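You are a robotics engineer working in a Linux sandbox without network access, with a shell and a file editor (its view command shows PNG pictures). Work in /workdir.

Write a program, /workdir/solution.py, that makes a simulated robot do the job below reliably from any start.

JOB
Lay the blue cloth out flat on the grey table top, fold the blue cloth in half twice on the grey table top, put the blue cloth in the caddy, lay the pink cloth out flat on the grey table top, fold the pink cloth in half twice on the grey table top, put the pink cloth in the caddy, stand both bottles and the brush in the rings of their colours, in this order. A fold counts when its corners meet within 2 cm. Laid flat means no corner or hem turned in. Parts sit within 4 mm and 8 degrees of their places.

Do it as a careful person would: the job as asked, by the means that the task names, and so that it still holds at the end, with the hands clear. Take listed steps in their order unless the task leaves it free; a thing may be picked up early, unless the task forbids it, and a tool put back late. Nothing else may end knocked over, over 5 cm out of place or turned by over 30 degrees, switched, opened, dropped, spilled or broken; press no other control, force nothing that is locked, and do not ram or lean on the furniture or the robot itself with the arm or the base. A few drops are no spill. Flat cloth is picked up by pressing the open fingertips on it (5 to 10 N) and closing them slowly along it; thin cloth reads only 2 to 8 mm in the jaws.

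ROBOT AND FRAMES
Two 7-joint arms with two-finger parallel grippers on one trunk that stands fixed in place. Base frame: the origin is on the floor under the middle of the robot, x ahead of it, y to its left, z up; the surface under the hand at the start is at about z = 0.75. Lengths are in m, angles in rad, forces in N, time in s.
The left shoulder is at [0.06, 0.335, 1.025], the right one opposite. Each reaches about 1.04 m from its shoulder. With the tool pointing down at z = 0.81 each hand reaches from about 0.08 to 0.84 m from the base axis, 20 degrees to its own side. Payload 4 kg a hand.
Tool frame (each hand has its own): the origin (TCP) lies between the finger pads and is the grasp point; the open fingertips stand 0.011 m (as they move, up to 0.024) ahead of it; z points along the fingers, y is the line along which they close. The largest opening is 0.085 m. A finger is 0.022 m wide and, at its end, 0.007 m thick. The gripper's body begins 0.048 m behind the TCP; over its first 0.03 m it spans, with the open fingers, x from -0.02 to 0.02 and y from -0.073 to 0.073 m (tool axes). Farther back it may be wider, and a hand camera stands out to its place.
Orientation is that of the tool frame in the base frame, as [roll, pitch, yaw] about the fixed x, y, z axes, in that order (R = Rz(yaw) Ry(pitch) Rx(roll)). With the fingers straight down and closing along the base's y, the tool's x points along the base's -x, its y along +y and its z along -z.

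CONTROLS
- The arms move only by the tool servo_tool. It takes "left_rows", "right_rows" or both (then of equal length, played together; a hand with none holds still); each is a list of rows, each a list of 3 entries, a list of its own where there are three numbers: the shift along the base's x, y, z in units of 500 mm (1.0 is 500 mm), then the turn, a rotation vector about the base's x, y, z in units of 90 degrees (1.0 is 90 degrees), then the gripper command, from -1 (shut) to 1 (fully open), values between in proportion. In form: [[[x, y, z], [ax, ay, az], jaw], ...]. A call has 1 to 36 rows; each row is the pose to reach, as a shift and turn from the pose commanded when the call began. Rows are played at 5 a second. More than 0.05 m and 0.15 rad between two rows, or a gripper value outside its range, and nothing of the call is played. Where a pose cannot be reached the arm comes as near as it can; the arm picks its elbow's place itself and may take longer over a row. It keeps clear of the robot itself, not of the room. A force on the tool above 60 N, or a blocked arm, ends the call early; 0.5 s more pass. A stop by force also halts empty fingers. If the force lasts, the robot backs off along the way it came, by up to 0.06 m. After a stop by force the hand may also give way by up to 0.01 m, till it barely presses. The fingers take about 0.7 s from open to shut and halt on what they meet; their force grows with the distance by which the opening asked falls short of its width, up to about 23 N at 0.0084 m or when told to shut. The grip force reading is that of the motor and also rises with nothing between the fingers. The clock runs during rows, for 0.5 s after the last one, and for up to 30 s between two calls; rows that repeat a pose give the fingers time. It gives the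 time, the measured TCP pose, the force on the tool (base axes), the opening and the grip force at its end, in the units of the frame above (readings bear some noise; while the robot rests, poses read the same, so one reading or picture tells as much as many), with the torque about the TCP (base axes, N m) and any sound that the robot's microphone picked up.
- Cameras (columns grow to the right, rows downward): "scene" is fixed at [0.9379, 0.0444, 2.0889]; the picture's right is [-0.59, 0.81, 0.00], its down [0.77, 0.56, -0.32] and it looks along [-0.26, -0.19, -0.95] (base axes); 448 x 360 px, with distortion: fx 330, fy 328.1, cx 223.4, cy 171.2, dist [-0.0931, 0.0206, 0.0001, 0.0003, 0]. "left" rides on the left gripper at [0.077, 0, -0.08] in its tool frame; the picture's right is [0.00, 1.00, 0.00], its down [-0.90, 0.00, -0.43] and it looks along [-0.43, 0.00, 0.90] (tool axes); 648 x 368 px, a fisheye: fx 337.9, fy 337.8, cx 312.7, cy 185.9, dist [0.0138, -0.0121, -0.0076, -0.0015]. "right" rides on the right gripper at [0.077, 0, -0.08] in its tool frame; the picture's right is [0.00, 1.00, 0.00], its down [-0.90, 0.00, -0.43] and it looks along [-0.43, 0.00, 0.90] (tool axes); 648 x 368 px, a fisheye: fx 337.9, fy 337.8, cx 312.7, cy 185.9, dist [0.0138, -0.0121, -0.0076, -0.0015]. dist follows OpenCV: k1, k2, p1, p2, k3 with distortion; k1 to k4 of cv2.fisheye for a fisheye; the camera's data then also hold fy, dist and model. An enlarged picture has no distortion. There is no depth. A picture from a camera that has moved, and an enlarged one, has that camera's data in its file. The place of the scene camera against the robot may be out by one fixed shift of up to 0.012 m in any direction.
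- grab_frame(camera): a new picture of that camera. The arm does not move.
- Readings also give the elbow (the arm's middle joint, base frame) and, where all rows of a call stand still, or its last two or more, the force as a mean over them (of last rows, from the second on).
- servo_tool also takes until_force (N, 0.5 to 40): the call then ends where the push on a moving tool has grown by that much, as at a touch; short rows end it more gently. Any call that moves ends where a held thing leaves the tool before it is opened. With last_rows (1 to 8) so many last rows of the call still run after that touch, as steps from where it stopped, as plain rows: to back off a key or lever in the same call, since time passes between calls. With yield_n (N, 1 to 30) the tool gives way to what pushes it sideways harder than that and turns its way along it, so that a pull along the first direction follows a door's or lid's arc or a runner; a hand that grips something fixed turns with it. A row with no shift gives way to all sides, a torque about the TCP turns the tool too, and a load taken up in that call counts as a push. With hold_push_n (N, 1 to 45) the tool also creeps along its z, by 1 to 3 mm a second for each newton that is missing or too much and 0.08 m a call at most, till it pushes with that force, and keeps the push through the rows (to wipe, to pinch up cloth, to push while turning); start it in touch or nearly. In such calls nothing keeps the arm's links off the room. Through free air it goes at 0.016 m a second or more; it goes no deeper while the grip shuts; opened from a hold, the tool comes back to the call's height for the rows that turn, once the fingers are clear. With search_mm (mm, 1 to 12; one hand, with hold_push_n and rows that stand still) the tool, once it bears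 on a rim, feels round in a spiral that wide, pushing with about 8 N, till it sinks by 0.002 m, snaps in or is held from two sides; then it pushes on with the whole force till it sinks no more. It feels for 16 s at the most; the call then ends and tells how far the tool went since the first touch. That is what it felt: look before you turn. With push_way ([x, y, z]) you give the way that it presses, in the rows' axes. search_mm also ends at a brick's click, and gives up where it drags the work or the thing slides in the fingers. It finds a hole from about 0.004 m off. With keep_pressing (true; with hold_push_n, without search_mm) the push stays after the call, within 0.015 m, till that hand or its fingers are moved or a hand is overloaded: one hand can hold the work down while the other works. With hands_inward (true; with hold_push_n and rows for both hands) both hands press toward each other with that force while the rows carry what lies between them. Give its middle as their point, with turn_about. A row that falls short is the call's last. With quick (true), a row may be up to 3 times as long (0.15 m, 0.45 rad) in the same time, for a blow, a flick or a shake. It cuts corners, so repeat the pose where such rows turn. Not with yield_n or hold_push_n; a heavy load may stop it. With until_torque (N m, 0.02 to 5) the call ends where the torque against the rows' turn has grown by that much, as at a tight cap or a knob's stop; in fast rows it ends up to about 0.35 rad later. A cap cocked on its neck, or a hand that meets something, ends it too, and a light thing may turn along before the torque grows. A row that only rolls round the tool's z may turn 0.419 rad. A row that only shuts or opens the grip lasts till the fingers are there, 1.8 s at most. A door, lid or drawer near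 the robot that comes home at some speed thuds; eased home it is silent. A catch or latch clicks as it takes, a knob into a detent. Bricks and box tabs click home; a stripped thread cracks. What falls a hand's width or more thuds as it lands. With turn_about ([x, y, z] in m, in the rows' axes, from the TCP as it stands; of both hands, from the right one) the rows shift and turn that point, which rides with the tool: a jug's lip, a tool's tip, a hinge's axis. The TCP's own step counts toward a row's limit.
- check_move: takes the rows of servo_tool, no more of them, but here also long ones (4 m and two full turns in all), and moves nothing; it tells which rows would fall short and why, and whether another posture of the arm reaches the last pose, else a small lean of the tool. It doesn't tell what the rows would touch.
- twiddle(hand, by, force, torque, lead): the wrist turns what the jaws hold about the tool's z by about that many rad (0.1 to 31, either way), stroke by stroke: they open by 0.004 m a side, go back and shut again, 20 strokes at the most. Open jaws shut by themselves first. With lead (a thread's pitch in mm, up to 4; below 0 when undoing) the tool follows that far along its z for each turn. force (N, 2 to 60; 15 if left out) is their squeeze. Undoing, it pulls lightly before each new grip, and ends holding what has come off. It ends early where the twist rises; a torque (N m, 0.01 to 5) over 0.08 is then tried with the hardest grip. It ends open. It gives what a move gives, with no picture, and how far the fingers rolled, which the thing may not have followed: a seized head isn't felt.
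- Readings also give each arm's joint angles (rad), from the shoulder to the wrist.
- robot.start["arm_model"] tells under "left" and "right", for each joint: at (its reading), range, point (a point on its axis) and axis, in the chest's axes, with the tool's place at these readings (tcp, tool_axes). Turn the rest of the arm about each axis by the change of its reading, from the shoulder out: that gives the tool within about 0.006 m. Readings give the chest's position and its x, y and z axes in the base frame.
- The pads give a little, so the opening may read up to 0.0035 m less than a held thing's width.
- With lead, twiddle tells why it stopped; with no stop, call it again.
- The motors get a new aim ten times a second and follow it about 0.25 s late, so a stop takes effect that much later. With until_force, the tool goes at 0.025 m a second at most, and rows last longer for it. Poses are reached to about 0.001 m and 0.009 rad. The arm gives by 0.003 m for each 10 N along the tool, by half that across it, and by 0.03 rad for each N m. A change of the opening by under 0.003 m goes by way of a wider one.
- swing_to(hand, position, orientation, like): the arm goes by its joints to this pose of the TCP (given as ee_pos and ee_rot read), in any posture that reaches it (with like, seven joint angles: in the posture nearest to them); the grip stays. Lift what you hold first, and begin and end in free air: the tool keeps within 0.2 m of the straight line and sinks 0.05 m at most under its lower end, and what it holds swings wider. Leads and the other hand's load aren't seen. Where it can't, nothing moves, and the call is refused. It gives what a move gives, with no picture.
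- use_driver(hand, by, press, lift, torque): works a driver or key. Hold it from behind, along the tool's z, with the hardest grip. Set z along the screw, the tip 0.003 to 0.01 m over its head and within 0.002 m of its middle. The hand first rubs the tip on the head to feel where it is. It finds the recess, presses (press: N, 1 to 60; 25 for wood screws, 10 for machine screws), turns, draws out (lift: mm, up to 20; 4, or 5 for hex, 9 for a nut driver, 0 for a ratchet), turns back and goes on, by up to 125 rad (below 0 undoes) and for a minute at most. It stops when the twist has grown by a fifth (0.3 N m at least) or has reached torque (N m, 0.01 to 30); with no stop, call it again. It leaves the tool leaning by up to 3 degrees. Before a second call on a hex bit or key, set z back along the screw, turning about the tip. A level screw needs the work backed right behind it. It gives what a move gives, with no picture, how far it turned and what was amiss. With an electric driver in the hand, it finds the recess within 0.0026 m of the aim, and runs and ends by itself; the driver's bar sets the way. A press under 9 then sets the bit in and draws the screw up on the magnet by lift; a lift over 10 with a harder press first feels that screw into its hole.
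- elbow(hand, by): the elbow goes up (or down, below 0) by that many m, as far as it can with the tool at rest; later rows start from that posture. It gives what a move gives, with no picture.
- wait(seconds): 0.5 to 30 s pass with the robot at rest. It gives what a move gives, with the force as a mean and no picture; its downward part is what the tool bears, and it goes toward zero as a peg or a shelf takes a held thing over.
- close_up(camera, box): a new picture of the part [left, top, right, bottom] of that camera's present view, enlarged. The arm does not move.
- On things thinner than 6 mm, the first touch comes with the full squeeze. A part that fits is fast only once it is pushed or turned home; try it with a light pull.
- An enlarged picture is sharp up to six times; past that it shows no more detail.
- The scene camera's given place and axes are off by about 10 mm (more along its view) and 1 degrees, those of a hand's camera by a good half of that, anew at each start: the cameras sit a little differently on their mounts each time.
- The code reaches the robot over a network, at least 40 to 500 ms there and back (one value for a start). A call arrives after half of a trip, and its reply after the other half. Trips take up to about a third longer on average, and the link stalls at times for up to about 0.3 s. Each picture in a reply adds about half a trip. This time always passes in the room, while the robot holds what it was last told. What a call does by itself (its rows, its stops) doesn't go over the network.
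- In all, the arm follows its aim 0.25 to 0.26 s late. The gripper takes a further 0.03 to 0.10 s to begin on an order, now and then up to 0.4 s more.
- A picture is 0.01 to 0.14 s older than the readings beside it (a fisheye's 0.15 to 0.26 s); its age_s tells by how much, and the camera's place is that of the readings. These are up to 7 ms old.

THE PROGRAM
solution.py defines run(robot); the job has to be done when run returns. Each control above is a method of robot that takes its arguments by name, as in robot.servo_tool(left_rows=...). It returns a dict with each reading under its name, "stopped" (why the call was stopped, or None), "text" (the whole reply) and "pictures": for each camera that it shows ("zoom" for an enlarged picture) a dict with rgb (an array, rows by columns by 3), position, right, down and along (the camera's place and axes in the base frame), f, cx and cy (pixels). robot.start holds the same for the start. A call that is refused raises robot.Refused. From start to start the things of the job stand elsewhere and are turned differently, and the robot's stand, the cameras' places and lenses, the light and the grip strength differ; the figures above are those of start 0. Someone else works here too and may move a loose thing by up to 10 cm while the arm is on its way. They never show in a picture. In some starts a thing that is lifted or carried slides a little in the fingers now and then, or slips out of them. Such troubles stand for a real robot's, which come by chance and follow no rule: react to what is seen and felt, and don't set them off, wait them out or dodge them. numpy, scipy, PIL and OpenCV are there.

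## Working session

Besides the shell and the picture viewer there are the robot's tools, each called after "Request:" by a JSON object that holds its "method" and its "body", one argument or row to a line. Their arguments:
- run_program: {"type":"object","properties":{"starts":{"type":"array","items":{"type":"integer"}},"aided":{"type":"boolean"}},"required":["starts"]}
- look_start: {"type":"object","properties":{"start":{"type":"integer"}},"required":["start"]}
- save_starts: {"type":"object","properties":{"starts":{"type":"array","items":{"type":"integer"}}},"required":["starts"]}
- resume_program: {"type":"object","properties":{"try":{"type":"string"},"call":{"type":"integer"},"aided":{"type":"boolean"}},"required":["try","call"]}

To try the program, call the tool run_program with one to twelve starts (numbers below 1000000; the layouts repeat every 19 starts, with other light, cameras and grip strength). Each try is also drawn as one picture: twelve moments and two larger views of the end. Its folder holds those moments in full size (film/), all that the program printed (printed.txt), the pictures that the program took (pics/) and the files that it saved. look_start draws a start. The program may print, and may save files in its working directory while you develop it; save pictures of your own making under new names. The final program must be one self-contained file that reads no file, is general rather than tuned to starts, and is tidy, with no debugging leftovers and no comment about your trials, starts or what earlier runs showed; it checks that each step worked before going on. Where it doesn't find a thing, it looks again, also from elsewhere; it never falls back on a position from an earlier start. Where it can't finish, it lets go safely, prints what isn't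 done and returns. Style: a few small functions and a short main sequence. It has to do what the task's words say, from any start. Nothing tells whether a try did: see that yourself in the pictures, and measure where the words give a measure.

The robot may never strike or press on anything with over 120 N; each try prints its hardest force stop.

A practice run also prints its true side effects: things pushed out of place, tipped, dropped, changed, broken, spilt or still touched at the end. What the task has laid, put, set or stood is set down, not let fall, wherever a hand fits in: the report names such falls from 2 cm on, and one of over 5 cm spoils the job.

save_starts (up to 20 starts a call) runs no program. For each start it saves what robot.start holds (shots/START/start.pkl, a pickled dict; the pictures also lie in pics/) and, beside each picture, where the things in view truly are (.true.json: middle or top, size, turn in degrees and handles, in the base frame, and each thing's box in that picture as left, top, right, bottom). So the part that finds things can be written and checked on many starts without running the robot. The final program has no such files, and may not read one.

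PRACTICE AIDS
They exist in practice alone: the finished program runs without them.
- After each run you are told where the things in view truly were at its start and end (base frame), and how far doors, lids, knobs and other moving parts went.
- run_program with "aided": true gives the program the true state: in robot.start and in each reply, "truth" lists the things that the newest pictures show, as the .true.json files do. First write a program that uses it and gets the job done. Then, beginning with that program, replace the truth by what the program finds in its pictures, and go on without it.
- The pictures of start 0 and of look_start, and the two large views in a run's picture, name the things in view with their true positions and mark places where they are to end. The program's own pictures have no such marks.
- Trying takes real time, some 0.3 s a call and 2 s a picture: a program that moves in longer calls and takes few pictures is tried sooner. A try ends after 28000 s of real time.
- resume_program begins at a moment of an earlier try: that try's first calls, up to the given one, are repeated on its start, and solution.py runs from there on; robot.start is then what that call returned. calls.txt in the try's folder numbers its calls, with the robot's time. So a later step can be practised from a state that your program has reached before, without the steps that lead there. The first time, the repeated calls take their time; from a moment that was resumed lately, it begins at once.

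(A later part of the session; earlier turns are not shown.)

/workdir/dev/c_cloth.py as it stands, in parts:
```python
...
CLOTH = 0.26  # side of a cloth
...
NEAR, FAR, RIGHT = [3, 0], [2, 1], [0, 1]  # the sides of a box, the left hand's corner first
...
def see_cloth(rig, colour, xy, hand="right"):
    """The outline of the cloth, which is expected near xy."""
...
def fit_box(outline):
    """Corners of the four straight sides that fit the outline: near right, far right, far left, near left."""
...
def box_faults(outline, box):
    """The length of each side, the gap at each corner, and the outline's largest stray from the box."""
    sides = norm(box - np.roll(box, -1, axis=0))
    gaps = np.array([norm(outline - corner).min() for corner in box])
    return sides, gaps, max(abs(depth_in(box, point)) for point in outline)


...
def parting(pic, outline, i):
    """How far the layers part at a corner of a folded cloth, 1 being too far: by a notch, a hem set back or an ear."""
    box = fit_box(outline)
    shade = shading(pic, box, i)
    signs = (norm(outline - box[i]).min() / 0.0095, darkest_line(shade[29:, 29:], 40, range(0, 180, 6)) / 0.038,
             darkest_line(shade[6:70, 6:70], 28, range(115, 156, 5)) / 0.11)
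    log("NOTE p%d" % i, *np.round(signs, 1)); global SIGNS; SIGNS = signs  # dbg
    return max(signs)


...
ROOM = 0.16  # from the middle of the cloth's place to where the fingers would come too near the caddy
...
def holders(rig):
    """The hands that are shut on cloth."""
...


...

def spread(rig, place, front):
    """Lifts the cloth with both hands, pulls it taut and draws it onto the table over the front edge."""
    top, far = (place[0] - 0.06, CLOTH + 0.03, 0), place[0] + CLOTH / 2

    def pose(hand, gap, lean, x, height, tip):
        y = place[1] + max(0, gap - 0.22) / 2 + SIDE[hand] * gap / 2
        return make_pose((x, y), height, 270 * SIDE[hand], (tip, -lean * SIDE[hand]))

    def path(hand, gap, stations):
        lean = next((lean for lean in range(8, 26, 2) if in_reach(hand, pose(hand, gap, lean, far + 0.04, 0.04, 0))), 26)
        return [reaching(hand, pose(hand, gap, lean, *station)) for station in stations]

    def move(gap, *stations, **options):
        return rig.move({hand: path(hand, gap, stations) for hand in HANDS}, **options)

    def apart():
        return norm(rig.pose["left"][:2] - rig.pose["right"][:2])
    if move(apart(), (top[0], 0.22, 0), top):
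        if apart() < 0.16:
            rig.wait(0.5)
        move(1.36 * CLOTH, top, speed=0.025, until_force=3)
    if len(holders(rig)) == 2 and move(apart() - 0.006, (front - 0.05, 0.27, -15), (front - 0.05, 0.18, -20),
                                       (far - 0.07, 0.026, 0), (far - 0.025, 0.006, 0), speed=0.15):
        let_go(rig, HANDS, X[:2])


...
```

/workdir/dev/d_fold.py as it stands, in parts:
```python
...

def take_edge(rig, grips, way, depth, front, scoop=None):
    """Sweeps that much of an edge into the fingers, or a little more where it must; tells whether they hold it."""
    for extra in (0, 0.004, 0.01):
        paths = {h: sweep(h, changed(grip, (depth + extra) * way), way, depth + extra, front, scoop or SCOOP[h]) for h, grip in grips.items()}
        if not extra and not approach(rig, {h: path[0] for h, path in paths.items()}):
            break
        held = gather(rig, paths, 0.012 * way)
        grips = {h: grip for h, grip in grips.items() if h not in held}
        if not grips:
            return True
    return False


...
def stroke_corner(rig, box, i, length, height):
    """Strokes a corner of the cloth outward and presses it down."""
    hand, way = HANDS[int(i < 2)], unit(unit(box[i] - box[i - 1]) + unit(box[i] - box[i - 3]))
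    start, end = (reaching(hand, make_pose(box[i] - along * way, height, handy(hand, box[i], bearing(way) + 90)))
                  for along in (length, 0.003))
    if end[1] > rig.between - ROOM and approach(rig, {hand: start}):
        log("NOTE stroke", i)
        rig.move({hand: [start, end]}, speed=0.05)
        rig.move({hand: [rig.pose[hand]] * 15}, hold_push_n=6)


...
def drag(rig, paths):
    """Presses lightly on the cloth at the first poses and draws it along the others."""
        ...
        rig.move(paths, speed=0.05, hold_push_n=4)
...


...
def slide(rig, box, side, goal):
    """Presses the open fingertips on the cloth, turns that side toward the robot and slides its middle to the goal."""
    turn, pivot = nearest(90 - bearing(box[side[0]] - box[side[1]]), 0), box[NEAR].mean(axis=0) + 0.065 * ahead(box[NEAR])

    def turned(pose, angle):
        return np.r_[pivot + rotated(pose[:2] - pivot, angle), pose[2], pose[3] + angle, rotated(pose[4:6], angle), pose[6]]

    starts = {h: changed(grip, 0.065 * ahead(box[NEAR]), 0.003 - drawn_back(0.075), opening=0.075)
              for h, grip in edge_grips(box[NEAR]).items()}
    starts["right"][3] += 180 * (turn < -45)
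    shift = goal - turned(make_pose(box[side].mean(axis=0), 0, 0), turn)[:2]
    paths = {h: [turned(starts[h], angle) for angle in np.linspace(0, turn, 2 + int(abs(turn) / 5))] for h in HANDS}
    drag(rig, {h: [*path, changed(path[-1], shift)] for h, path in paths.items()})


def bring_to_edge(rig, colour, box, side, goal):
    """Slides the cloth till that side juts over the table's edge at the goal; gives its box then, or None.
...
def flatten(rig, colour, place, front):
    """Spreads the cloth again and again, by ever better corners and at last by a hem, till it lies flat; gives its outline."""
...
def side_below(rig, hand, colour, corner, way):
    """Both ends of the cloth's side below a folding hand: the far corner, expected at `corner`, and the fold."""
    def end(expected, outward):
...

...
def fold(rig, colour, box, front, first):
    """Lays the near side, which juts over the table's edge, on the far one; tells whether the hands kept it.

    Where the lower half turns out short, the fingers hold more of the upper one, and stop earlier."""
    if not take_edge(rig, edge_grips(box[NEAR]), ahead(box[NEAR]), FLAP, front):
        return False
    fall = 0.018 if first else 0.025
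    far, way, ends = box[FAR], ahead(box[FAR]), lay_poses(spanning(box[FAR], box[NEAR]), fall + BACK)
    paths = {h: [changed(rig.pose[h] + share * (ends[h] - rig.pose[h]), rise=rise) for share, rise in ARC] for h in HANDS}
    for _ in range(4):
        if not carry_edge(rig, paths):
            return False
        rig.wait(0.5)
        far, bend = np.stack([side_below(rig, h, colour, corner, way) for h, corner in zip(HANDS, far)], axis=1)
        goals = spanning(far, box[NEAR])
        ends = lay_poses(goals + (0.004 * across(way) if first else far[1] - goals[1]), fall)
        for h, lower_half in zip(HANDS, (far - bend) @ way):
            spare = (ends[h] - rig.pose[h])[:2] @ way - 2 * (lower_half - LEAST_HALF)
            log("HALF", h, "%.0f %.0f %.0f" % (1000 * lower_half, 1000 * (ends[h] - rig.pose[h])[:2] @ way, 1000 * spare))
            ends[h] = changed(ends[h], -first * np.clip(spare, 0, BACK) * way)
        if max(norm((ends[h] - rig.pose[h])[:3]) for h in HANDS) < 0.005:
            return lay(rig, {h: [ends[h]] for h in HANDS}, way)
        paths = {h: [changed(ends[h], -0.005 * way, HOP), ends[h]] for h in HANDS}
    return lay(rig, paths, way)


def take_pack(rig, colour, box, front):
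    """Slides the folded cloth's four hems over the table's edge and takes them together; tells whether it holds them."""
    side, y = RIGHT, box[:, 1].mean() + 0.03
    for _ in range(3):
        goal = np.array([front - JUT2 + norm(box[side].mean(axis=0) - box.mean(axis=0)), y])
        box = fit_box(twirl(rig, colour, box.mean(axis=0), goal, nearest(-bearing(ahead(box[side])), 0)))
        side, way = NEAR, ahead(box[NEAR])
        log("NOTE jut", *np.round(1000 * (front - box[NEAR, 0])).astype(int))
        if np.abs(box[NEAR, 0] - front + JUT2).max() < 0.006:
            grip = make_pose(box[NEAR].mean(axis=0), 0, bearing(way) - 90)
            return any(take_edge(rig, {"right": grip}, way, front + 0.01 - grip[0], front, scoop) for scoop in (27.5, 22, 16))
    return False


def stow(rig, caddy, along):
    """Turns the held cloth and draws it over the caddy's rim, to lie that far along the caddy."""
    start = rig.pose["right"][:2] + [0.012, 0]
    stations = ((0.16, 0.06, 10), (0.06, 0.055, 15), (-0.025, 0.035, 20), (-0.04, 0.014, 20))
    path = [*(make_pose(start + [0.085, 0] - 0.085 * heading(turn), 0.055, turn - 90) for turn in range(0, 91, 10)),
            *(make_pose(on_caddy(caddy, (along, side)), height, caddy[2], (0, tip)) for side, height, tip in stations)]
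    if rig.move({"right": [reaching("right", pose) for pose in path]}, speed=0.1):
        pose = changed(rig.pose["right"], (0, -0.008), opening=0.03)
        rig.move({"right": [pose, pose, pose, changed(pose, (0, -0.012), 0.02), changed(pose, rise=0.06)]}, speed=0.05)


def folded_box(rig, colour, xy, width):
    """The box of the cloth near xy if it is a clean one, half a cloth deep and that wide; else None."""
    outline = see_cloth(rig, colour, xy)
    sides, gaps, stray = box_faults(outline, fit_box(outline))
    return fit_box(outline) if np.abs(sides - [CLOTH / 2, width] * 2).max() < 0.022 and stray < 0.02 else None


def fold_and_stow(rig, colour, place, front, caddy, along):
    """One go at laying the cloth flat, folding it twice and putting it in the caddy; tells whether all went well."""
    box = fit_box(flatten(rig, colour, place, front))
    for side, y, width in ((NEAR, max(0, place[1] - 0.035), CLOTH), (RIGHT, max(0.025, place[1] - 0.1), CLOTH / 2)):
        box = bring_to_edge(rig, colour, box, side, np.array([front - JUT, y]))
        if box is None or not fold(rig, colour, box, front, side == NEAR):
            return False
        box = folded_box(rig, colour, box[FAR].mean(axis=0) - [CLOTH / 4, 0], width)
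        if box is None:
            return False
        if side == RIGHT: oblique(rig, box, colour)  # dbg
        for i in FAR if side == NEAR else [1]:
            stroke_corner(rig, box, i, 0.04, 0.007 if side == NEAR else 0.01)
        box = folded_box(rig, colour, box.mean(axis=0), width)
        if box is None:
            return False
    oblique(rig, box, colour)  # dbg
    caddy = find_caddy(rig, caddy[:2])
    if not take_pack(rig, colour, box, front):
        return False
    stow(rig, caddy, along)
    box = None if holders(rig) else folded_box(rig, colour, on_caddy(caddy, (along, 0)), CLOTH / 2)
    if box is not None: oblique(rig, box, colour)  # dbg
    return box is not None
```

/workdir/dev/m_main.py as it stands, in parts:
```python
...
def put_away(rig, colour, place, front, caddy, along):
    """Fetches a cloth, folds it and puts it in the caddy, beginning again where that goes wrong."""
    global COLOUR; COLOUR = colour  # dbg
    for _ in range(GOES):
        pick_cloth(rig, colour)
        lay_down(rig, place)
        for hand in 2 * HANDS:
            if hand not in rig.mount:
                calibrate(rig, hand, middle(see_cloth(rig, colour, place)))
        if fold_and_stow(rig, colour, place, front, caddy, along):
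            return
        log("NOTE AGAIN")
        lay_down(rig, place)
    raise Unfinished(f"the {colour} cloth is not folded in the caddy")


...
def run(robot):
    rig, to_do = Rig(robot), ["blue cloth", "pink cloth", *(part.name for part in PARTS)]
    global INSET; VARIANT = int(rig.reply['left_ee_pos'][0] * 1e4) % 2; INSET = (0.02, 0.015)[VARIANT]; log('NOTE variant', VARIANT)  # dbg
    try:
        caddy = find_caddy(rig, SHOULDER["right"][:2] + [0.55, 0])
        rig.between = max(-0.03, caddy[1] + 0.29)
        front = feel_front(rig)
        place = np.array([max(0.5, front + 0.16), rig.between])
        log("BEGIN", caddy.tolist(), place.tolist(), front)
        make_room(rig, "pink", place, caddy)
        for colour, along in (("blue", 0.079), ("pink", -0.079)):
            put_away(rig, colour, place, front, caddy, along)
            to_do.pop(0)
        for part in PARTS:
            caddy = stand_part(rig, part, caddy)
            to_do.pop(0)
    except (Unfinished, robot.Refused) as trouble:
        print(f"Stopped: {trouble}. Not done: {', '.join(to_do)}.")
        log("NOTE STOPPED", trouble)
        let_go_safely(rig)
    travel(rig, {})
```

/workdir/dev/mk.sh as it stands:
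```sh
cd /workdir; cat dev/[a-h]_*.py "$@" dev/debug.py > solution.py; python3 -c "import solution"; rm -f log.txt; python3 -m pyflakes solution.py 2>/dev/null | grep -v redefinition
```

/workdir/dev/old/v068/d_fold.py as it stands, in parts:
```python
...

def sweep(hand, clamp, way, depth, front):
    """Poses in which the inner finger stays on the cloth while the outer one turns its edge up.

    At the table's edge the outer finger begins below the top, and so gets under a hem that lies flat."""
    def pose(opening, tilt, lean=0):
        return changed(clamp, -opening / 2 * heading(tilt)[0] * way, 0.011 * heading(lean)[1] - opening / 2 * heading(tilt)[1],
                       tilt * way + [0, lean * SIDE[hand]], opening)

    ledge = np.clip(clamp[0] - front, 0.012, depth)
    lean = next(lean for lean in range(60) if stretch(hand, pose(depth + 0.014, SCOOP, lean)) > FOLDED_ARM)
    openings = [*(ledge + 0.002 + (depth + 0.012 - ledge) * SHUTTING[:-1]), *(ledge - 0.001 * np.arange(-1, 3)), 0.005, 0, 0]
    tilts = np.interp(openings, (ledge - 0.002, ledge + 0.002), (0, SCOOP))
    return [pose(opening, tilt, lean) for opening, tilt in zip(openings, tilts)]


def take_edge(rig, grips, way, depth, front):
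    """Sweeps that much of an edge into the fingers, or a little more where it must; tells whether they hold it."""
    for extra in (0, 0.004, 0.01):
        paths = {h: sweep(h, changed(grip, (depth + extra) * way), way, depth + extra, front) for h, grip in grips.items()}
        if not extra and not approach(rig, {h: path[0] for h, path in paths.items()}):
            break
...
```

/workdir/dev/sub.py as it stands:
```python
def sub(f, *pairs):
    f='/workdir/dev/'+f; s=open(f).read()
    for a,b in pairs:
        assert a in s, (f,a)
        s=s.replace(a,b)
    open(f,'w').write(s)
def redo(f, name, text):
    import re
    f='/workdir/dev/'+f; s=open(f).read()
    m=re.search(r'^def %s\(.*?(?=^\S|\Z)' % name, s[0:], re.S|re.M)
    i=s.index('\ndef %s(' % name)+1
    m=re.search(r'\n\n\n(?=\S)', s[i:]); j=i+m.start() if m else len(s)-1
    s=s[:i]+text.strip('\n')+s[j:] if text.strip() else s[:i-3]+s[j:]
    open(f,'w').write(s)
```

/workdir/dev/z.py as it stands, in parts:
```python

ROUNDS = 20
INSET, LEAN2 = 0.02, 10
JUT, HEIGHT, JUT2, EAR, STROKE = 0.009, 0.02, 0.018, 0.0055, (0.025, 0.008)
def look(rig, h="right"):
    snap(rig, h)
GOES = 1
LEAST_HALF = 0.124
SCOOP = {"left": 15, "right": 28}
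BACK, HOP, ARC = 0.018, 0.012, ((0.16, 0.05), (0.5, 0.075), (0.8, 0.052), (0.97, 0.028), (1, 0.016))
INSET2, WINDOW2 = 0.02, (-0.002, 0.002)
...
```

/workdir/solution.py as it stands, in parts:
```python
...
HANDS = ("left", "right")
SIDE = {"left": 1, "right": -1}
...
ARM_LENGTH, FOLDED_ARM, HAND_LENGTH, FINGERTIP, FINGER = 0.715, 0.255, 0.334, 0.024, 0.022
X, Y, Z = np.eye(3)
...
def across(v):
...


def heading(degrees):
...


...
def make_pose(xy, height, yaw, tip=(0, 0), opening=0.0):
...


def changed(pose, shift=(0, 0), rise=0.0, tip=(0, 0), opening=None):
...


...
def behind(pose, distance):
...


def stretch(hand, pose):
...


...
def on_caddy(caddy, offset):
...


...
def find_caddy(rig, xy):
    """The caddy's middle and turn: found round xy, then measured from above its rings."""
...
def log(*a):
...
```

```bash
cd /workdir; cat > /tmp/e4.py <<'EOF'
import sys; sys.path.insert(0,'/workdir/dev')
from sub import *
sub('c_cloth.py',("/ 0.0095","/ 0.0105"))
redo('d_fold.py','sweep','''
def sweep(hand, clamp, way, depth, front):
    """Poses in which the inner finger stays on the cloth while the outer one turns its edge up.

    The hand rocks on the inner finger: the outer one begins below the table top, lifts the hem and passes above the table."""
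    def pose(span, tilt, lean):
        opening = span * heading(tilt)[0]
        shift, sink = opening / 2 * heading(tilt)
        return changed(clamp, -shift * way, FINGER / 2 * heading(lean)[1] - sink, tilt * way + [0, lean * SIDE[hand]], opening)

    def roomy(tilt, lean):
        start = pose(depth + 0.014, tilt, lean)
        return stretch(hand, start) > FOLDED_ARM and behind(start, HAND_LENGTH)[0] > (0.163 if abs(start[3]) > 180 else 0.09)

    postures = [(tilt, 0) for tilt in range(SCOOP[hand], 10, -1)] + [(10, lean) for lean in range(40)]
    scoop, lean = next((posture for posture in postures if roomy(*posture)), (10, 0))
    ledge = np.clip(clamp[0] - front, 0.012, depth)
    stages = (depth + 0.014, ledge + 0.011, ledge + 0.002, ledge - 0.001, 0), (scoop, scoop, 9, OVER if abs(clamp[3]) > 180 else -12, 0)
    return [pose(*(np.interp(row, (1, 6, 12, 16, 18), values) for values in stages), lean) for row in range(20)]
''')
sub('d_fold.py',("front, scoop=None):","front):"),(", front, scoop or SCOOP[h])",", front)"),
('return any(take_edge(rig, {"right": grip}, way, front + 0.01 - grip[0], front, scoop) for scoop in (27.5, 22, 16))','return take_edge(rig, {"right": grip}, way, front + 0.018 - grip[0], front)'),
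("if end[1] > rig.between - ROOM and approach","if end[1] > rig.between - ROOM - 0.012 and approach"),
("""    paths = {h: [turned(starts[h], angle) for angle in np.linspace(0, turn, 2 + int(abs(turn) / 5))] for h in HANDS}
    drag(rig, {h: [*path, changed(path[-1], shift)] for h, path in paths.items()})
""","""    early, shares = min(0, shift[0] + 0.02) * X[:2], np.linspace(0, 1, 2 + int(abs(turn) / 5))
    paths = {h: [changed(turned(starts[h], share * turn), share * early) for share in shares] for h in HANDS}
    drag(rig, {h: [*path, changed(path[-1], shift - early)] for h, path in paths.items()})
"""),
("""    fall = 0.018 if first else 0.025
""","""    fall = 0.018 if first else 0.024
"""),
("""        far, bend = np.stack([side_below(rig, h, colour, corner, way) for h, corner in zip(HANDS, far)], axis=1)
""","""        before, (far, bend) = far, np.stack([side_below(rig, h, colour, corner, way) for h, corner in zip(HANDS, far)], axis=1)
"""),
("goals + (0.004 * across(way) if first else far[1] - goals[1])","goals + 0.004 * across(way) + (0 if first else far[1] - goals[1] - 0.001 * across(way))"),
("""        for h, lower_half in zip(HANDS, (far - bend) @ way):
            spare = (ends[h] - rig.pose[h])[:2] @ way - 2 * (lower_half - LEAST_HALF)
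""","""        for h, lower_half, dragged in zip(HANDS, (far - bend) @ way, (far - before) @ way):
            spare = (ends[h] - rig.pose[h])[:2] @ way - max(0, 2 * (lower_half - LEAST_HALF) - max(0, dragged))
"""),
("np.clip(spare, 0, BACK)","max(0, spare)"))
redo('d_fold.py','folded_box','''
def inspect_fold(rig, colour, xy, first):
    """The box of the folded cloth near xy, and its worst fault, 1 being as much as a good fold may have."""
    outline = see_cloth(rig, colour, xy)
    box, (size, corners) = fit_box(outline), ((0.128, 0.263), FAR) if first else ((0.133, 0.135), [1])
    sides, _, stray = box_faults(outline, box)
    partings = [parting(rig.last_picture, outline, i) for i in corners]
    log("NOTE q %.1f %.1f" % (np.abs(sides - np.tile(size, 2)).max() / 0.0105, stray / 0.015))
    return box, max(np.abs(sides - np.tile(size, 2)).max() / 0.0105, stray / 0.015, *partings)


def finish_fold(rig, colour, xy, first, leeway):
    """Strokes the corners of a fresh fold flat; gives the cloth's box if they then meet, else None."""
    box, fault = inspect_fold(rig, colour, xy, first)
    for _ in range(2 if fault < 3 else 0):
        for i in FAR if first else [1]:
            stroke_corner(rig, box, i, 0.04, 0.007 if first else 0.009)
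        box, fault = inspect_fold(rig, colour, box.mean(axis=0), first)
        if fault < leeway:
            return box
    return None
''')
redo('d_fold.py','fold_and_stow','''
def fold_and_stow(rig, colour, place, front, caddy, along, leeway):
    """One go at laying the cloth flat, folding it twice and putting it in the caddy; tells whether all went well."""
    box = fit_box(flatten(rig, colour, place, front))
    for first, side, y in ((True, NEAR, max(0, place[1] - 0.03)), (False, RIGHT, max(0.025, place[1] - 0.1))):
        box = bring_to_edge(rig, colour, box, side, np.array([front - JUT, y]))
        if box is None or not fold(rig, colour, box, front, first):
            return False
        box = finish_fold(rig, colour, box[FAR].mean(axis=0) - [CLOTH / 4, 0], first, leeway)
        if box is None:
            return False
    caddy = find_caddy(rig, caddy[:2])
    if not take_pack(rig, colour, box, front):
        return False
    stow(rig, caddy, along)
    return not holders(rig) and inspect_fold(rig, colour, on_caddy(caddy, (along, 0)), False)[1] < leeway + 0.2
''')
sub('m_main.py',("for _ in range(GOES):","for go in range(GOES):"),("caddy, along):\n            return","caddy, along, 1 + 0.08 * go):\n            return"),
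("""        log("NOTE AGAIN")
""","""        log("NOTE AGAIN")
        if rig.reply["time"] > 1400: break  # dbg
"""),
("global INSET;","global OVER;"),("INSET = (0.02, 0.015)[VARIANT]","OVER = (-12, 0)[VARIANT]"))
sub('z.py',("ROUNDS = 20","ROUNDS = 25"),("GOES = 1","GOES = 4"),("INSET, LEAN2 = 0.02","INSET, LEAN2 = 0.016"),("LEAST_HALF = 0.124","LEAST_HALF = 0.1255"),("= 0.018, 0.012, ((","= 0.028, 0.012, (("),("0.009, 0.02, 0.018,","0.009, 0.02, 0.016,"))
EOF
python3 /tmp/e4.py; sh dev/mk.sh dev/z.py dev/m_main.py; sed -n '/^def fold(/,/^def take_pack/p' solution.py; python3 - <<'EOF'
import os; os.chdir('/tmp'); import sys; sys.path.insert(0,'/workdir')
import solution as S, numpy as np
S.OVER=-12
np.set_printoptions(precision=4,suppress=True,linewidth=150)
print(np.array(S.sweep('right',S.make_pose((0.312,0),0,-270),S.X[:2],0.021,0.3))[::2])
EOF
```

```text
def fold(rig, colour, box, front, first):
    """Lays the near side, which juts over the table's edge, on the far one; tells whether the hands kept it.

    Where the lower half turns out short, the fingers hold more of the upper one, and stop earlier."""
    if not take_edge(rig, edge_grips(box[NEAR]), ahead(box[NEAR]), FLAP, front):
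        return False
    fall = 0.018 if first else 0.024
    far, way, ends = box[FAR], ahead(box[FAR]), lay_poses(spanning(box[FAR], box[NEAR]), fall + BACK)
    paths = {h: [changed(rig.pose[h] + share * (ends[h] - rig.pose[h]), rise=rise) for share, rise in ARC] for h in HANDS}
    for _ in range(4):
        if not carry_edge(rig, paths):
            return False
        rig.wait(0.5)
        before, (far, bend) = far, np.stack([side_below(rig, h, colour, corner, way) for h, corner in zip(HANDS, far)], axis=1)
        goals = spanning(far, box[NEAR])
        ends = lay_poses(goals + 0.004 * across(way) + (0 if first else far[1] - goals[1] - 0.001 * across(way)), fall)
        for h, lower_half, dragged in zip(HANDS, (far - bend) @ way, (far - before) @ way):
            spare = (ends[h] - rig.pose[h])[:2] @ way - max(0, 2 * (lower_half - LEAST_HALF) - max(0, dragged))
            log("HALF", h, "%.0f %.0f %.0f" % (1000 * lower_half, 1000 * (ends[h] - rig.pose[h])[:2] @ way, 1000 * spare))
            ends[h] = changed(ends[h], -first * max(0, spare) * way)
        if max(norm((ends[h] - rig.pose[h])[:3]) for h in HANDS) < 0.005:
            return lay(rig, {h: [ends[h]] for h in HANDS}, way)
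        paths = {h: [changed(ends[h], -0.005 * way, HOP), ends[h]] for h in HANDS}
    return lay(rig, paths, way)


def take_pack(rig, colour, box, front):
[[   0.2972    0.        0.7437 -270.       23.        0.        0.0322]
 [   0.2982    0.        0.7441 -270.       23.        0.        0.03  ]
 [   0.3002    0.        0.745  -270.       23.        0.        0.0256]
 [   0.3023    0.        0.7459 -270.       23.        0.        0.0212]
 [   0.303     0.        0.747  -270.       18.3333    0.        0.019 ]
 [   0.304     0.        0.748  -270.       13.6667    0.        0.0165]
 [   0.3052    0.        0.7489 -270.        9.        0.        0.0138]
 [   0.3058    0.        0.7502 -270.       -1.5       0.        0.0125]
 [   0.3067    0.        0.7511 -270.      -12.        0.        0.0108]
 [   0.312     0.        0.75   -270.        0.        0.        0.    ]]
```

Request:
{"method": "run_program", "body": {
  "starts": [38,40,42,44,45,48,50,51,53,54,55,56],
  "aided": true
}}

```text
start 38: the program ran to its end; ended at 1271 s after 571 calls; force stops 0; side effects: none; picture: runs/084_start38/film.png
truly, at the start (base frame, m): blue cloth middle [0.459, 0.261, 0.766], its own corners [[0.471, 0.272, 0.751], [0.48, 0.179, 0.751], [0.438, 0.265, 0.786], [0.472, 0.394, 0.752]], 31% lying open; grey table top top [0.75, -0.1, 0.75], turned 90.0 degrees; caddy top [0.572, -0.365, 0.754], turned -90.0 degrees; pink cloth middle [0.72, 0.175, 0.767], its own corners [[0.639, 0.203, 0.751], [0.68, 0.13, 0.751], [0.837, 0.171, 0.752], [0.807, 0.206, 0.754]], 22% lying open; spray bottle middle [0.379, -0.553, 0.81], turned 123.0 degrees; polish bottle middle [0.619, -0.582, 0.795], turned -88.0 degrees; dusting brush middle [0.44,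 -0.643, 0.798], turned -67.0 degrees; panel caddy middle [0.572, -0.388, 0.77], turned -90.0 degrees
truly, at the end (base frame, m): blue cloth middle [0.643, -0.369, 0.758], its own corners [[0.714, -0.423, 0.755], [0.71, -0.425, 0.755], [0.707, -0.428, 0.755], [0.712, -0.426, 0.763]], 26% lying open; grey table top top [0.75, -0.1, 0.75], turned 90.0 degrees; caddy top [0.572, -0.366, 0.754], turned -90.0 degrees; pink cloth middle [0.49, -0.369, 0.758], its own corners [[0.549, -0.432, 0.76], [0.555, -0.43, 0.76], [0.553, -0.428, 0.768], [0.547, -0.432, 0.756]], 25% lying open; spray bottle middle [0.711, -0.483, 0.814], turned 122.0 degrees; polish bottle middle [0.647, -0.479, 0.799], turned -88.0 degrees; dusting brush middle [0.589, -0.477, 0.802], turned -68.0 degrees; panel caddy middle [0.572, -0.389, 0.77], turned -90.0 degrees

start 40: the program ran to its end; ended at 1658 s after 812 calls; force stops 0; side effects: none; picture: runs/084_start40/film.png
truly, at the start (base frame, m): blue cloth middle [0.361, 0.48, 0.768], its own corners [[0.378, 0.494, 0.751], [0.392, 0.423, 0.761], [0.373, 0.483, 0.801], [0.404, 0.559, 0.751]], 27% lying open; grey table top top [0.65, 0.1, 0.75], turned 90.0 degrees; caddy top [0.472, -0.165, 0.754], turned -90.0 degrees; pink cloth middle [0.599, 0.326, 0.767], its own corners [[0.555, 0.405, 0.751], [0.559, 0.308, 0.751], [0.698, 0.228, 0.751], [0.672, 0.368, 0.757]], 28% lying open; spray bottle middle [0.287, -0.34, 0.81], turned -95.0 degrees; polish bottle middle [0.52, -0.365, 0.795], turned 34.0 degrees; dusting brush middle [0.481, -0.429, 0.798], turned 127.0 degrees; panel caddy middle [0.472, -0.188, 0.77], turned -90.0 degrees
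truly, at the end (base frame, m): blue cloth middle [0.552, -0.169, 0.757], its own corners [[0.618, -0.23, 0.762], [0.611, -0.232, 0.765], [0.61, -0.229, 0.757], [0.616, -0.228, 0.757]], 26% lying open; grey table top top [0.65, 0.1, 0.75], turned 90.0 degrees; caddy top [0.472, -0.166, 0.754], turned -90.0 degrees; pink cloth middle [0.394, -0.166, 0.759], its own corners [[0.462, -0.224, 0.766], [0.453, -0.224, 0.763], [0.453, -0.228, 0.76], [0.452, -0.226, 0.766]], 25% lying open; spray bottle middle [0.612, -0.284, 0.814], turned -6.0 degrees; polish bottle middle [0.549, -0.28, 0.799], turned 113.0 degrees; dusting brush middle [0.489, -0.278, 0.802], turned 127.0 degrees; panel caddy middle [0.472, -0.189, 0.77], turned -90.0 degrees

start 42: the program ran to its end; ended at 1790 s after 858 calls; force stops 0; side effects: none; picture: runs/084_start42/film.png
truly, at the start (base frame, m): blue cloth middle [0.381, 0.326, 0.77], its own corners [[0.36, 0.314, 0.751], [0.368, 0.228, 0.776], [0.49, 0.365, 0.751], [0.383, 0.41, 0.751]], 30% lying open; grey table top top [0.7, -0.05, 0.75], turned 90.0 degrees; caddy top [0.522, -0.315, 0.754], turned -90.0 degrees; pink cloth middle [0.638, 0.262, 0.768], its own corners [[0.572, 0.316, 0.751], [0.592, 0.23, 0.751], [0.755, 0.203, 0.751], [0.731, 0.292, 0.765]], 25% lying open; spray bottle middle [0.426, -0.55, 0.81], turned -2.0 degrees; polish bottle middle [0.511, -0.525, 0.795], turned -135.0 degrees; dusting brush middle [0.631, -0.524, 0.798], turned -136.0 degrees
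truly, at the end (base frame, m): blue cloth middle [0.6, -0.318, 0.758], its own corners [[0.659, -0.38, 0.76], [0.649, -0.38, 0.758], [0.662, -0.38, 0.755], [0.661, -0.379, 0.756]], 25% lying open; grey table top top [0.7, -0.05, 0.75], turned 90.0 degrees; caddy top [0.522, -0.315, 0.754], turned -90.0 degrees; pink cloth middle [0.444, -0.315, 0.758], its own corners [[0.5, -0.388, 0.762], [0.506, -0.375, 0.755], [0.507, -0.376, 0.756], [0.51, -0.374, 0.756]], 27% lying open; spray bottle middle [0.426, -0.55, 0.81], turned -2.0 degrees; polish bottle middle [0.511, -0.525, 0.795], turned -135.0 degrees; dusting brush middle [0.631, -0.524, 0.798], turned -136.0 degrees; panel caddy middle [0.522, -0.338, 0.77], turned -90.0 degrees
Stopped: the pink cloth is not folded in the caddy. Not done: pink cloth, polish bottle, spray bottle, brush.

start 44: the program ran to its end; ended at 1655 s after 683 calls; force stops 0; side effects: none; picture: runs/084_start44/film.png
truly, at the start (base frame, m): blue cloth middle [0.502, 0.325, 0.768], its own corners [[0.487, 0.328, 0.75], [0.522, 0.231, 0.751], [0.475, 0.324, 0.786], [0.547, 0.395, 0.751]], 26% lying open; grey table top top [0.8, 0.0, 0.75], turned 90.0 degrees; caddy top [0.622, -0.265, 0.754], turned -90.0 degrees; pink cloth middle [0.726, 0.272, 0.767], its own corners [[0.648, 0.303, 0.751], [0.676, 0.23, 0.751], [0.846, 0.251, 0.751], [0.802, 0.329, 0.754]], 27% lying open; spray bottle middle [0.449, -0.465, 0.81], turned -89.0 degrees; polish bottle middle [0.63, -0.497, 0.795], turned 54.0 degrees; dusting brush middle [0.521, -0.492, 0.798], turned -50.0 degrees; panel caddy middle [0.622, -0.288, 0.77], turned -90.0 degrees
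truly, at the end (base frame, m): blue cloth middle [0.707, -0.271, 0.758], its own corners [[0.754, -0.344, 0.765], [0.761, -0.337, 0.755], [0.758, -0.339, 0.755], [0.748, -0.34, 0.779]], 26% lying open; grey table top top [0.8, 0.0, 0.75], turned 90.0 degrees; caddy top [0.622, -0.265, 0.754], turned -90.0 degrees; pink cloth middle [0.543, -0.256, 0.758], its own corners [[0.605, -0.327, 0.758], [0.6, -0.316, 0.756], [0.606, -0.316, 0.757], [0.61, -0.315, 0.757]], 26% lying open; spray bottle middle [0.449, -0.465, 0.81], turned -89.0 degrees; polish bottle middle [0.63, -0.497, 0.795], turned 54.0 degrees; dusting brush middle [0.521, -0.492, 0.798], turned -50.0 degrees; panel caddy middle [0.622, -0.289, 0.77], turned -90.0 degrees
Stopped: the pink cloth is not folded in the caddy. Not done: pink cloth, polish bottle, spray bottle, brush.

start 45: the program ran to its end; ended at 1783 s after 800 calls; force stops 0; side effects: none; picture: runs/084_start45/film.png
truly, at the start (base frame, m): blue cloth middle [0.349, 0.467, 0.768], its own corners [[0.352, 0.482, 0.751], [0.35, 0.39, 0.751], [0.322, 0.464, 0.79], [0.407, 0.59, 0.751]], 30% lying open; grey table top top [0.65, 0.1, 0.75], turned 90.0 degrees; caddy top [0.472, -0.165, 0.754], turned -90.0 degrees; pink cloth middle [0.603, 0.378, 0.769], its own corners [[0.514, 0.423, 0.751], [0.571, 0.344, 0.751], [0.729, 0.384, 0.751], [0.641, 0.407, 0.769]], 20% lying open; spray bottle middle [0.37, -0.355, 0.81], turned -87.0 degrees; polish bottle middle [0.556, -0.435, 0.795], turned -174.0 degrees; dusting brush middle [0.597, -0.361, 0.798], turned 16.0 degrees; panel caddy middle [0.472, -0.188, 0.77], turned -90.0 degrees
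truly, at the end (base frame, m): blue cloth middle [0.553, -0.168, 0.759], its own corners [[0.616, -0.228, 0.763], [0.621, -0.224, 0.764], [0.612, -0.228, 0.771], [0.612, -0.224, 0.759]], 25% lying open; grey table top top [0.65, 0.1, 0.75], turned 90.0 degrees; caddy top [0.472, -0.165, 0.754], turned -90.0 degrees; pink cloth middle [0.465, 0.029, 0.754], its own corners [[0.516, -0.044, 0.756], [0.517, -0.043, 0.751], [0.503, -0.052, 0.754], [0.504, -0.051, 0.752]], 27% lying open; spray bottle middle [0.37, -0.355, 0.81], turned -87.0 degrees; polish bottle middle [0.556, -0.435, 0.795], turned -174.0 degrees; dusting brush middle [0.597, -0.361, 0.798], turned 16.0 degrees; panel caddy middle [0.472, -0.189, 0.77], turned -90.0 degrees
Stopped: the pink cloth is not folded in the caddy. Not done: pink cloth, polish bottle, spray bottle, brush.

start 48: the program ran to its end; ended at 1201 s after 566 calls; force stops 0; side effects: none; picture: runs/084_start48/film.png
truly, at the start (base frame, m): blue cloth middle [0.421, 0.249, 0.771], its own corners [[0.388, 0.251, 0.75], [0.389, 0.17, 0.751], [0.369, 0.258, 0.787], [0.525, 0.293, 0.751]], 26% lying open; grey table top top [0.7, -0.05, 0.75], turned 90.0 degrees; caddy top [0.522, -0.315, 0.754], turned -90.0 degrees; pink cloth middle [0.688, 0.214, 0.768], its own corners [[0.594, 0.247, 0.751], [0.645, 0.178, 0.751], [0.816, 0.204, 0.751], [0.783, 0.207, 0.782]], 21% lying open; spray bottle middle [0.414, -0.586, 0.81], turned 80.0 degrees; polish bottle middle [0.367, -0.511, 0.795], turned -161.0 degrees; dusting brush middle [0.51, -0.548, 0.798], turned -35.0 degrees; panel caddy middle [0.522, -0.338, 0.77], turned -90.0 degrees
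truly, at the end (base frame, m): blue cloth middle [0.607, -0.313, 0.759], its own corners [[0.663, -0.377, 0.755], [0.647, -0.386, 0.755], [0.66, -0.381, 0.763], [0.652, -0.384, 0.755]], 26% lying open; grey table top top [0.7, -0.05, 0.75], turned 90.0 degrees; caddy top [0.521, -0.314, 0.754], turned -89.0 degrees; pink cloth middle [0.447, -0.322, 0.758], its own corners [[0.508, -0.385, 0.764], [0.5, -0.388, 0.756], [0.513, -0.383, 0.755], [0.513, -0.382, 0.761]], 27% lying open; spray bottle middle [0.662, -0.431, 0.814], turned 84.0 degrees; polish bottle middle [0.598, -0.426, 0.799], turned -151.0 degrees; dusting brush middle [0.54, -0.427, 0.802], turned -36.0 degrees; panel caddy middle [0.521, -0.338, 0.77], turned -89.0 degrees

start 50: the program ran to its end; ended at 1324 s after 622 calls; force stops 0; side effects: none; picture: runs/084_start50/film.png
truly, at the start (base frame, m): blue cloth middle [0.494, 0.225, 0.766], its own corners [[0.466, 0.212, 0.751], [0.455, 0.112, 0.751], [0.448, 0.202, 0.794], [0.558, 0.312, 0.751]], 32% lying open; grey table top top [0.75, -0.05, 0.75], turned 90.0 degrees; caddy top [0.572, -0.315, 0.754], turned -90.0 degrees; pink cloth middle [0.708, 0.279, 0.768], its own corners [[0.647, 0.353, 0.751], [0.68, 0.269, 0.751], [0.81, 0.208, 0.751], [0.798, 0.308, 0.764]], 24% lying open; spray bottle middle [0.559, -0.604, 0.81], turned 22.0 degrees; polish bottle middle [0.469, -0.5, 0.795], turned -107.0 degrees; dusting brush middle [0.648, -0.564, 0.798], turned -93.0 degrees; panel caddy middle [0.572, -0.338, 0.77], turned -90.0 degrees
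truly, at the end (base frame, m): blue cloth middle [0.65, -0.317, 0.757], its own corners [[0.704, -0.386, 0.757], [0.707, -0.385, 0.755], [0.704, -0.385, 0.756], [0.7, -0.384, 0.755]], 27% lying open; grey table top top [0.75, -0.05, 0.75], turned 90.0 degrees; caddy top [0.572, -0.315, 0.754], turned -90.0 degrees; pink cloth middle [0.491, -0.307, 0.758], its own corners [[0.554, -0.369, 0.757], [0.546, -0.366, 0.758], [0.549, -0.379, 0.76], [0.551, -0.369, 0.756]], 27% lying open; spray bottle middle [0.712, -0.433, 0.814], turned 22.0 degrees; polish bottle middle [0.647, -0.429, 0.799], turned -106.0 degrees; dusting brush middle [0.589, -0.427, 0.802], turned -93.0 degrees; panel caddy middle [0.572, -0.338, 0.77], turned -90.0 degrees

start 51: the program ran to its end; ended at 1552 s after 759 calls; force stops 0; side effects: none; picture: runs/084_start51/film.png
truly, at the start (base frame, m): blue cloth middle [0.476, 0.299, 0.767], its own corners [[0.493, 0.292, 0.751], [0.496, 0.231, 0.761], [0.484, 0.321, 0.793], [0.534, 0.401, 0.751]], 30% lying open; grey table top top [0.75, -0.05, 0.75], turned 90.0 degrees; caddy top [0.572, -0.315, 0.754], turned -90.0 degrees; pink cloth middle [0.689, 0.229, 0.768], its own corners [[0.626, 0.284, 0.751], [0.633, 0.202, 0.751], [0.796, 0.16, 0.751], [0.787, 0.243, 0.755]], 24% lying open; spray bottle middle [0.544, -0.591, 0.81], turned 100.0 degrees; polish bottle middle [0.68, -0.577, 0.795], turned -113.0 degrees; dusting brush middle [0.589, -0.516, 0.798], turned 131.0 degrees; panel caddy middle [0.572, -0.338, 0.77], turned -90.0 degrees
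truly, at the end (base frame, m): blue cloth middle [0.652, -0.312, 0.758], its own corners [[0.714, -0.374, 0.755], [0.721, -0.362, 0.757], [0.712, -0.377, 0.758], [0.71, -0.378, 0.758]], 27% lying open; grey table top top [0.75, -0.05, 0.75], turned 90.0 degrees; caddy top [0.57, -0.308, 0.754], turned -90.0 degrees; pink cloth middle [0.496, -0.31, 0.757], its own corners [[0.552, -0.378, 0.765], [0.558, -0.373, 0.755], [0.557, -0.371, 0.755], [0.556, -0.372, 0.755]], 26% lying open; spray bottle middle [0.709, -0.426, 0.814], turned 90.0 degrees; polish bottle middle [0.645, -0.421, 0.799], turned -113.0 degrees; dusting brush middle [0.587, -0.421, 0.802], turned 132.0 degrees; panel caddy middle [0.57, -0.331, 0.77], turned -90.0 degrees

start 53: the program ran to its end; ended at 1795 s after 850 calls; force stops 0; side effects: none; picture: runs/084_start53/film.png
truly, at the start (base frame, m): blue cloth middle [0.474, 0.431, 0.766], its own corners [[0.477, 0.447, 0.751], [0.496, 0.372, 0.75], [0.45, 0.409, 0.789], [0.534, 0.51, 0.751]], 30% lying open; grey table top top [0.75, 0.05, 0.75], turned 90.0 degrees; caddy top [0.572, -0.215, 0.754], turned -90.0 degrees; pink cloth middle [0.691, 0.318, 0.768], its own corners [[0.622, 0.386, 0.751], [0.639, 0.299, 0.751], [0.805, 0.264, 0.751], [0.788, 0.32, 0.754]], 22% lying open; spray bottle middle [0.649, -0.476, 0.81], turned 154.0 degrees; polish bottle middle [0.476, -0.478, 0.795], turned -168.0 degrees; dusting brush middle [0.59, -0.401, 0.798], turned -4.0 degrees; panel caddy middle [0.572, -0.238, 0.77], turned -90.0 degrees
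truly, at the end (base frame, m): blue cloth middle [0.649, -0.216, 0.758], its own corners [[0.71, -0.28, 0.765], [0.714, -0.279, 0.761], [0.709, -0.278, 0.76], [0.713, -0.266, 0.755]], 25% lying open; grey table top top [0.75, 0.05, 0.75], turned 90.0 degrees; caddy top [0.572, -0.215, 0.754], turned -90.0 degrees; pink cloth middle [0.494, -0.217, 0.758], its own corners [[0.555, -0.284, 0.76], [0.55, -0.275, 0.755], [0.551, -0.274, 0.755], [0.559, -0.283, 0.757]], 26% lying open; spray bottle middle [0.713, -0.333, 0.814], turned -176.0 degrees; polish bottle middle [0.648, -0.329, 0.799], turned -168.0 degrees; dusting brush middle [0.59, -0.328, 0.802], turned -4.0 degrees; panel caddy middle [0.572, -0.238, 0.77], turned -90.0 degrees

start 54: the program ran to its end; ended at 1515 s after 675 calls; force stops 0; side effects: none; picture: runs/084_start54/film.png
truly, at the start (base frame, m): blue cloth middle [0.509, 0.434, 0.771], its own corners [[0.515, 0.445, 0.751], [0.514, 0.364, 0.754], [0.488, 0.458, 0.79], [0.587, 0.515, 0.751]], 27% lying open; grey table top top [0.8, 0.1, 0.75], turned 90.0 degrees; caddy top [0.622, -0.165, 0.754], turned -90.0 degrees; pink cloth middle [0.743, 0.467, 0.765], its own corners [[0.669, 0.495, 0.751], [0.732, 0.445, 0.751], [0.868, 0.434, 0.751], [0.806, 0.519, 0.753]], 26% lying open; spray bottle middle [0.497, -0.366, 0.81], turned -149.0 degrees; polish bottle middle [0.756, -0.383, 0.795], turned 154.0 degrees; dusting brush middle [0.595, -0.387, 0.798], turned 62.0 degrees; panel caddy middle [0.622, -0.188, 0.77], turned -90.0 degrees
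truly, at the end (base frame, m): blue cloth middle [0.703, -0.161, 0.758], its own corners [[0.769, -0.21, 0.755], [0.762, -0.232, 0.758], [0.77, -0.23, 0.756], [0.77, -0.209, 0.755]], 28% lying open; grey table top top [0.8, 0.1, 0.75], turned 90.0 degrees; caddy top [0.622, -0.166, 0.754], turned -90.0 degrees; pink cloth middle [0.743, 0.467, 0.765], its own corners [[0.669, 0.495, 0.751], [0.732, 0.445, 0.751], [0.868, 0.434, 0.751], [0.806, 0.519, 0.753]], 26% lying open; spray bottle middle [0.497, -0.366, 0.81], turned -149.0 degrees; polish bottle middle [0.756, -0.383, 0.795], turned 154.0 degrees; dusting brush middle [0.595, -0.387, 0.798], turned 62.0 degrees; panel caddy middle [0.622, -0.19, 0.77], turned -90.0 degrees
Stopped: the blue cloth is not folded in the caddy. Not done: blue cloth, pink cloth, polish bottle, spray bottle, brush.

start 55: the program ran to its end; ended at 1757 s after 880 calls; force stops 0; side effects: none; picture: runs/084_start55/film.png
truly, at the start (base frame, m): blue cloth middle [0.462, 0.152, 0.769], its own corners [[0.467, 0.151, 0.751], [0.438, 0.047, 0.751], [0.422, 0.152, 0.788], [0.515, 0.243, 0.751]], 29% lying open; grey table top top [0.75, -0.1, 0.75], turned 90.0 degrees; caddy top [0.572, -0.365, 0.754], turned -90.0 degrees; pink cloth middle [0.707, 0.271, 0.764], its own corners [[0.636, 0.296, 0.751], [0.669, 0.22, 0.751], [0.824, 0.213, 0.751], [0.774, 0.331, 0.754]], 30% lying open; spray bottle middle [0.643, -0.622, 0.81], turned -48.0 degrees; polish bottle middle [0.554, -0.549, 0.795], turned 94.0 degrees; dusting brush middle [0.434, -0.61, 0.798], turned -9.0 degrees; panel caddy middle [0.572, -0.388, 0.77], turned -90.0 degrees
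truly, at the end (base frame, m): blue cloth middle [0.652, -0.37, 0.758], its own corners [[0.707, -0.432, 0.755], [0.712, -0.43, 0.761], [0.72, -0.429, 0.761], [0.711, -0.43, 0.763]], 25% lying open; grey table top top [0.75, -0.1, 0.75], turned 90.0 degrees; caddy top [0.572, -0.365, 0.754], turned -90.0 degrees; pink cloth middle [0.559, 0.028, 0.754], its own corners [[0.619, -0.037, 0.752], [0.622, -0.036, 0.751], [0.602, -0.048, 0.751], [0.598, -0.048, 0.751]], 27% lying open; spray bottle middle [0.643, -0.622, 0.81], turned -48.0 degrees; polish bottle middle [0.554, -0.549, 0.795], turned 94.0 degrees; dusting brush middle [0.434, -0.61, 0.798], turned -9.0 degrees; panel caddy middle [0.572, -0.388, 0.77], turned -90.0 degrees
Stopped: the pink cloth is not folded in the caddy. Not done: pink cloth, polish bottle, spray bottle, brush.

start 56: the program ran to its end; ended at 946 s after 462 calls; force stops 0; side effects: none; picture: runs/084_start56/film.png
truly, at the start (base frame, m): blue cloth middle [0.449, 0.422, 0.766], its own corners [[0.446, 0.447, 0.751], [0.417, 0.35, 0.751], [0.459, 0.426, 0.779], [0.548, 0.517, 0.751]], 34% lying open; grey table top top [0.75, 0.05, 0.75], turned 90.0 degrees; caddy top [0.572, -0.215, 0.754], turned -90.0 degrees; pink cloth middle [0.681, 0.322, 0.762], its own corners [[0.615, 0.357, 0.751], [0.664, 0.295, 0.751], [0.801, 0.267, 0.751], [0.695, 0.267, 0.751]], 24% lying open; spray bottle middle [0.431, -0.434, 0.81], turned -39.0 degrees; polish bottle middle [0.537, -0.47, 0.795], turned -15.0 degrees; dusting brush middle [0.655, -0.414, 0.798], turned -16.0 degrees; panel caddy middle [0.572, -0.238, 0.77], turned -90.0 degrees
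truly, at the end (base frame, m): blue cloth middle [0.65, -0.215, 0.758], its own corners [[0.708, -0.279, 0.758], [0.712, -0.278, 0.759], [0.711, -0.278, 0.764], [0.691, -0.271, 0.754]], 26% lying open; grey table top top [0.75, 0.05, 0.75], turned 90.0 degrees; caddy top [0.572, -0.215, 0.754], turned -90.0 degrees; pink cloth middle [0.494, -0.214, 0.758], its own corners [[0.557, -0.28, 0.761], [0.549, -0.283, 0.762], [0.556, -0.264, 0.755], [0.56, -0.276, 0.761]], 25% lying open; spray bottle middle [0.713, -0.332, 0.814], turned -39.0 degrees; polish bottle middle [0.649, -0.328, 0.799], turned -14.0 degrees; dusting brush middle [0.589, -0.328, 0.802], turned -56.0 degrees; panel caddy middle [0.572, -0.238, 0.77], turned -90.0 degrees
```

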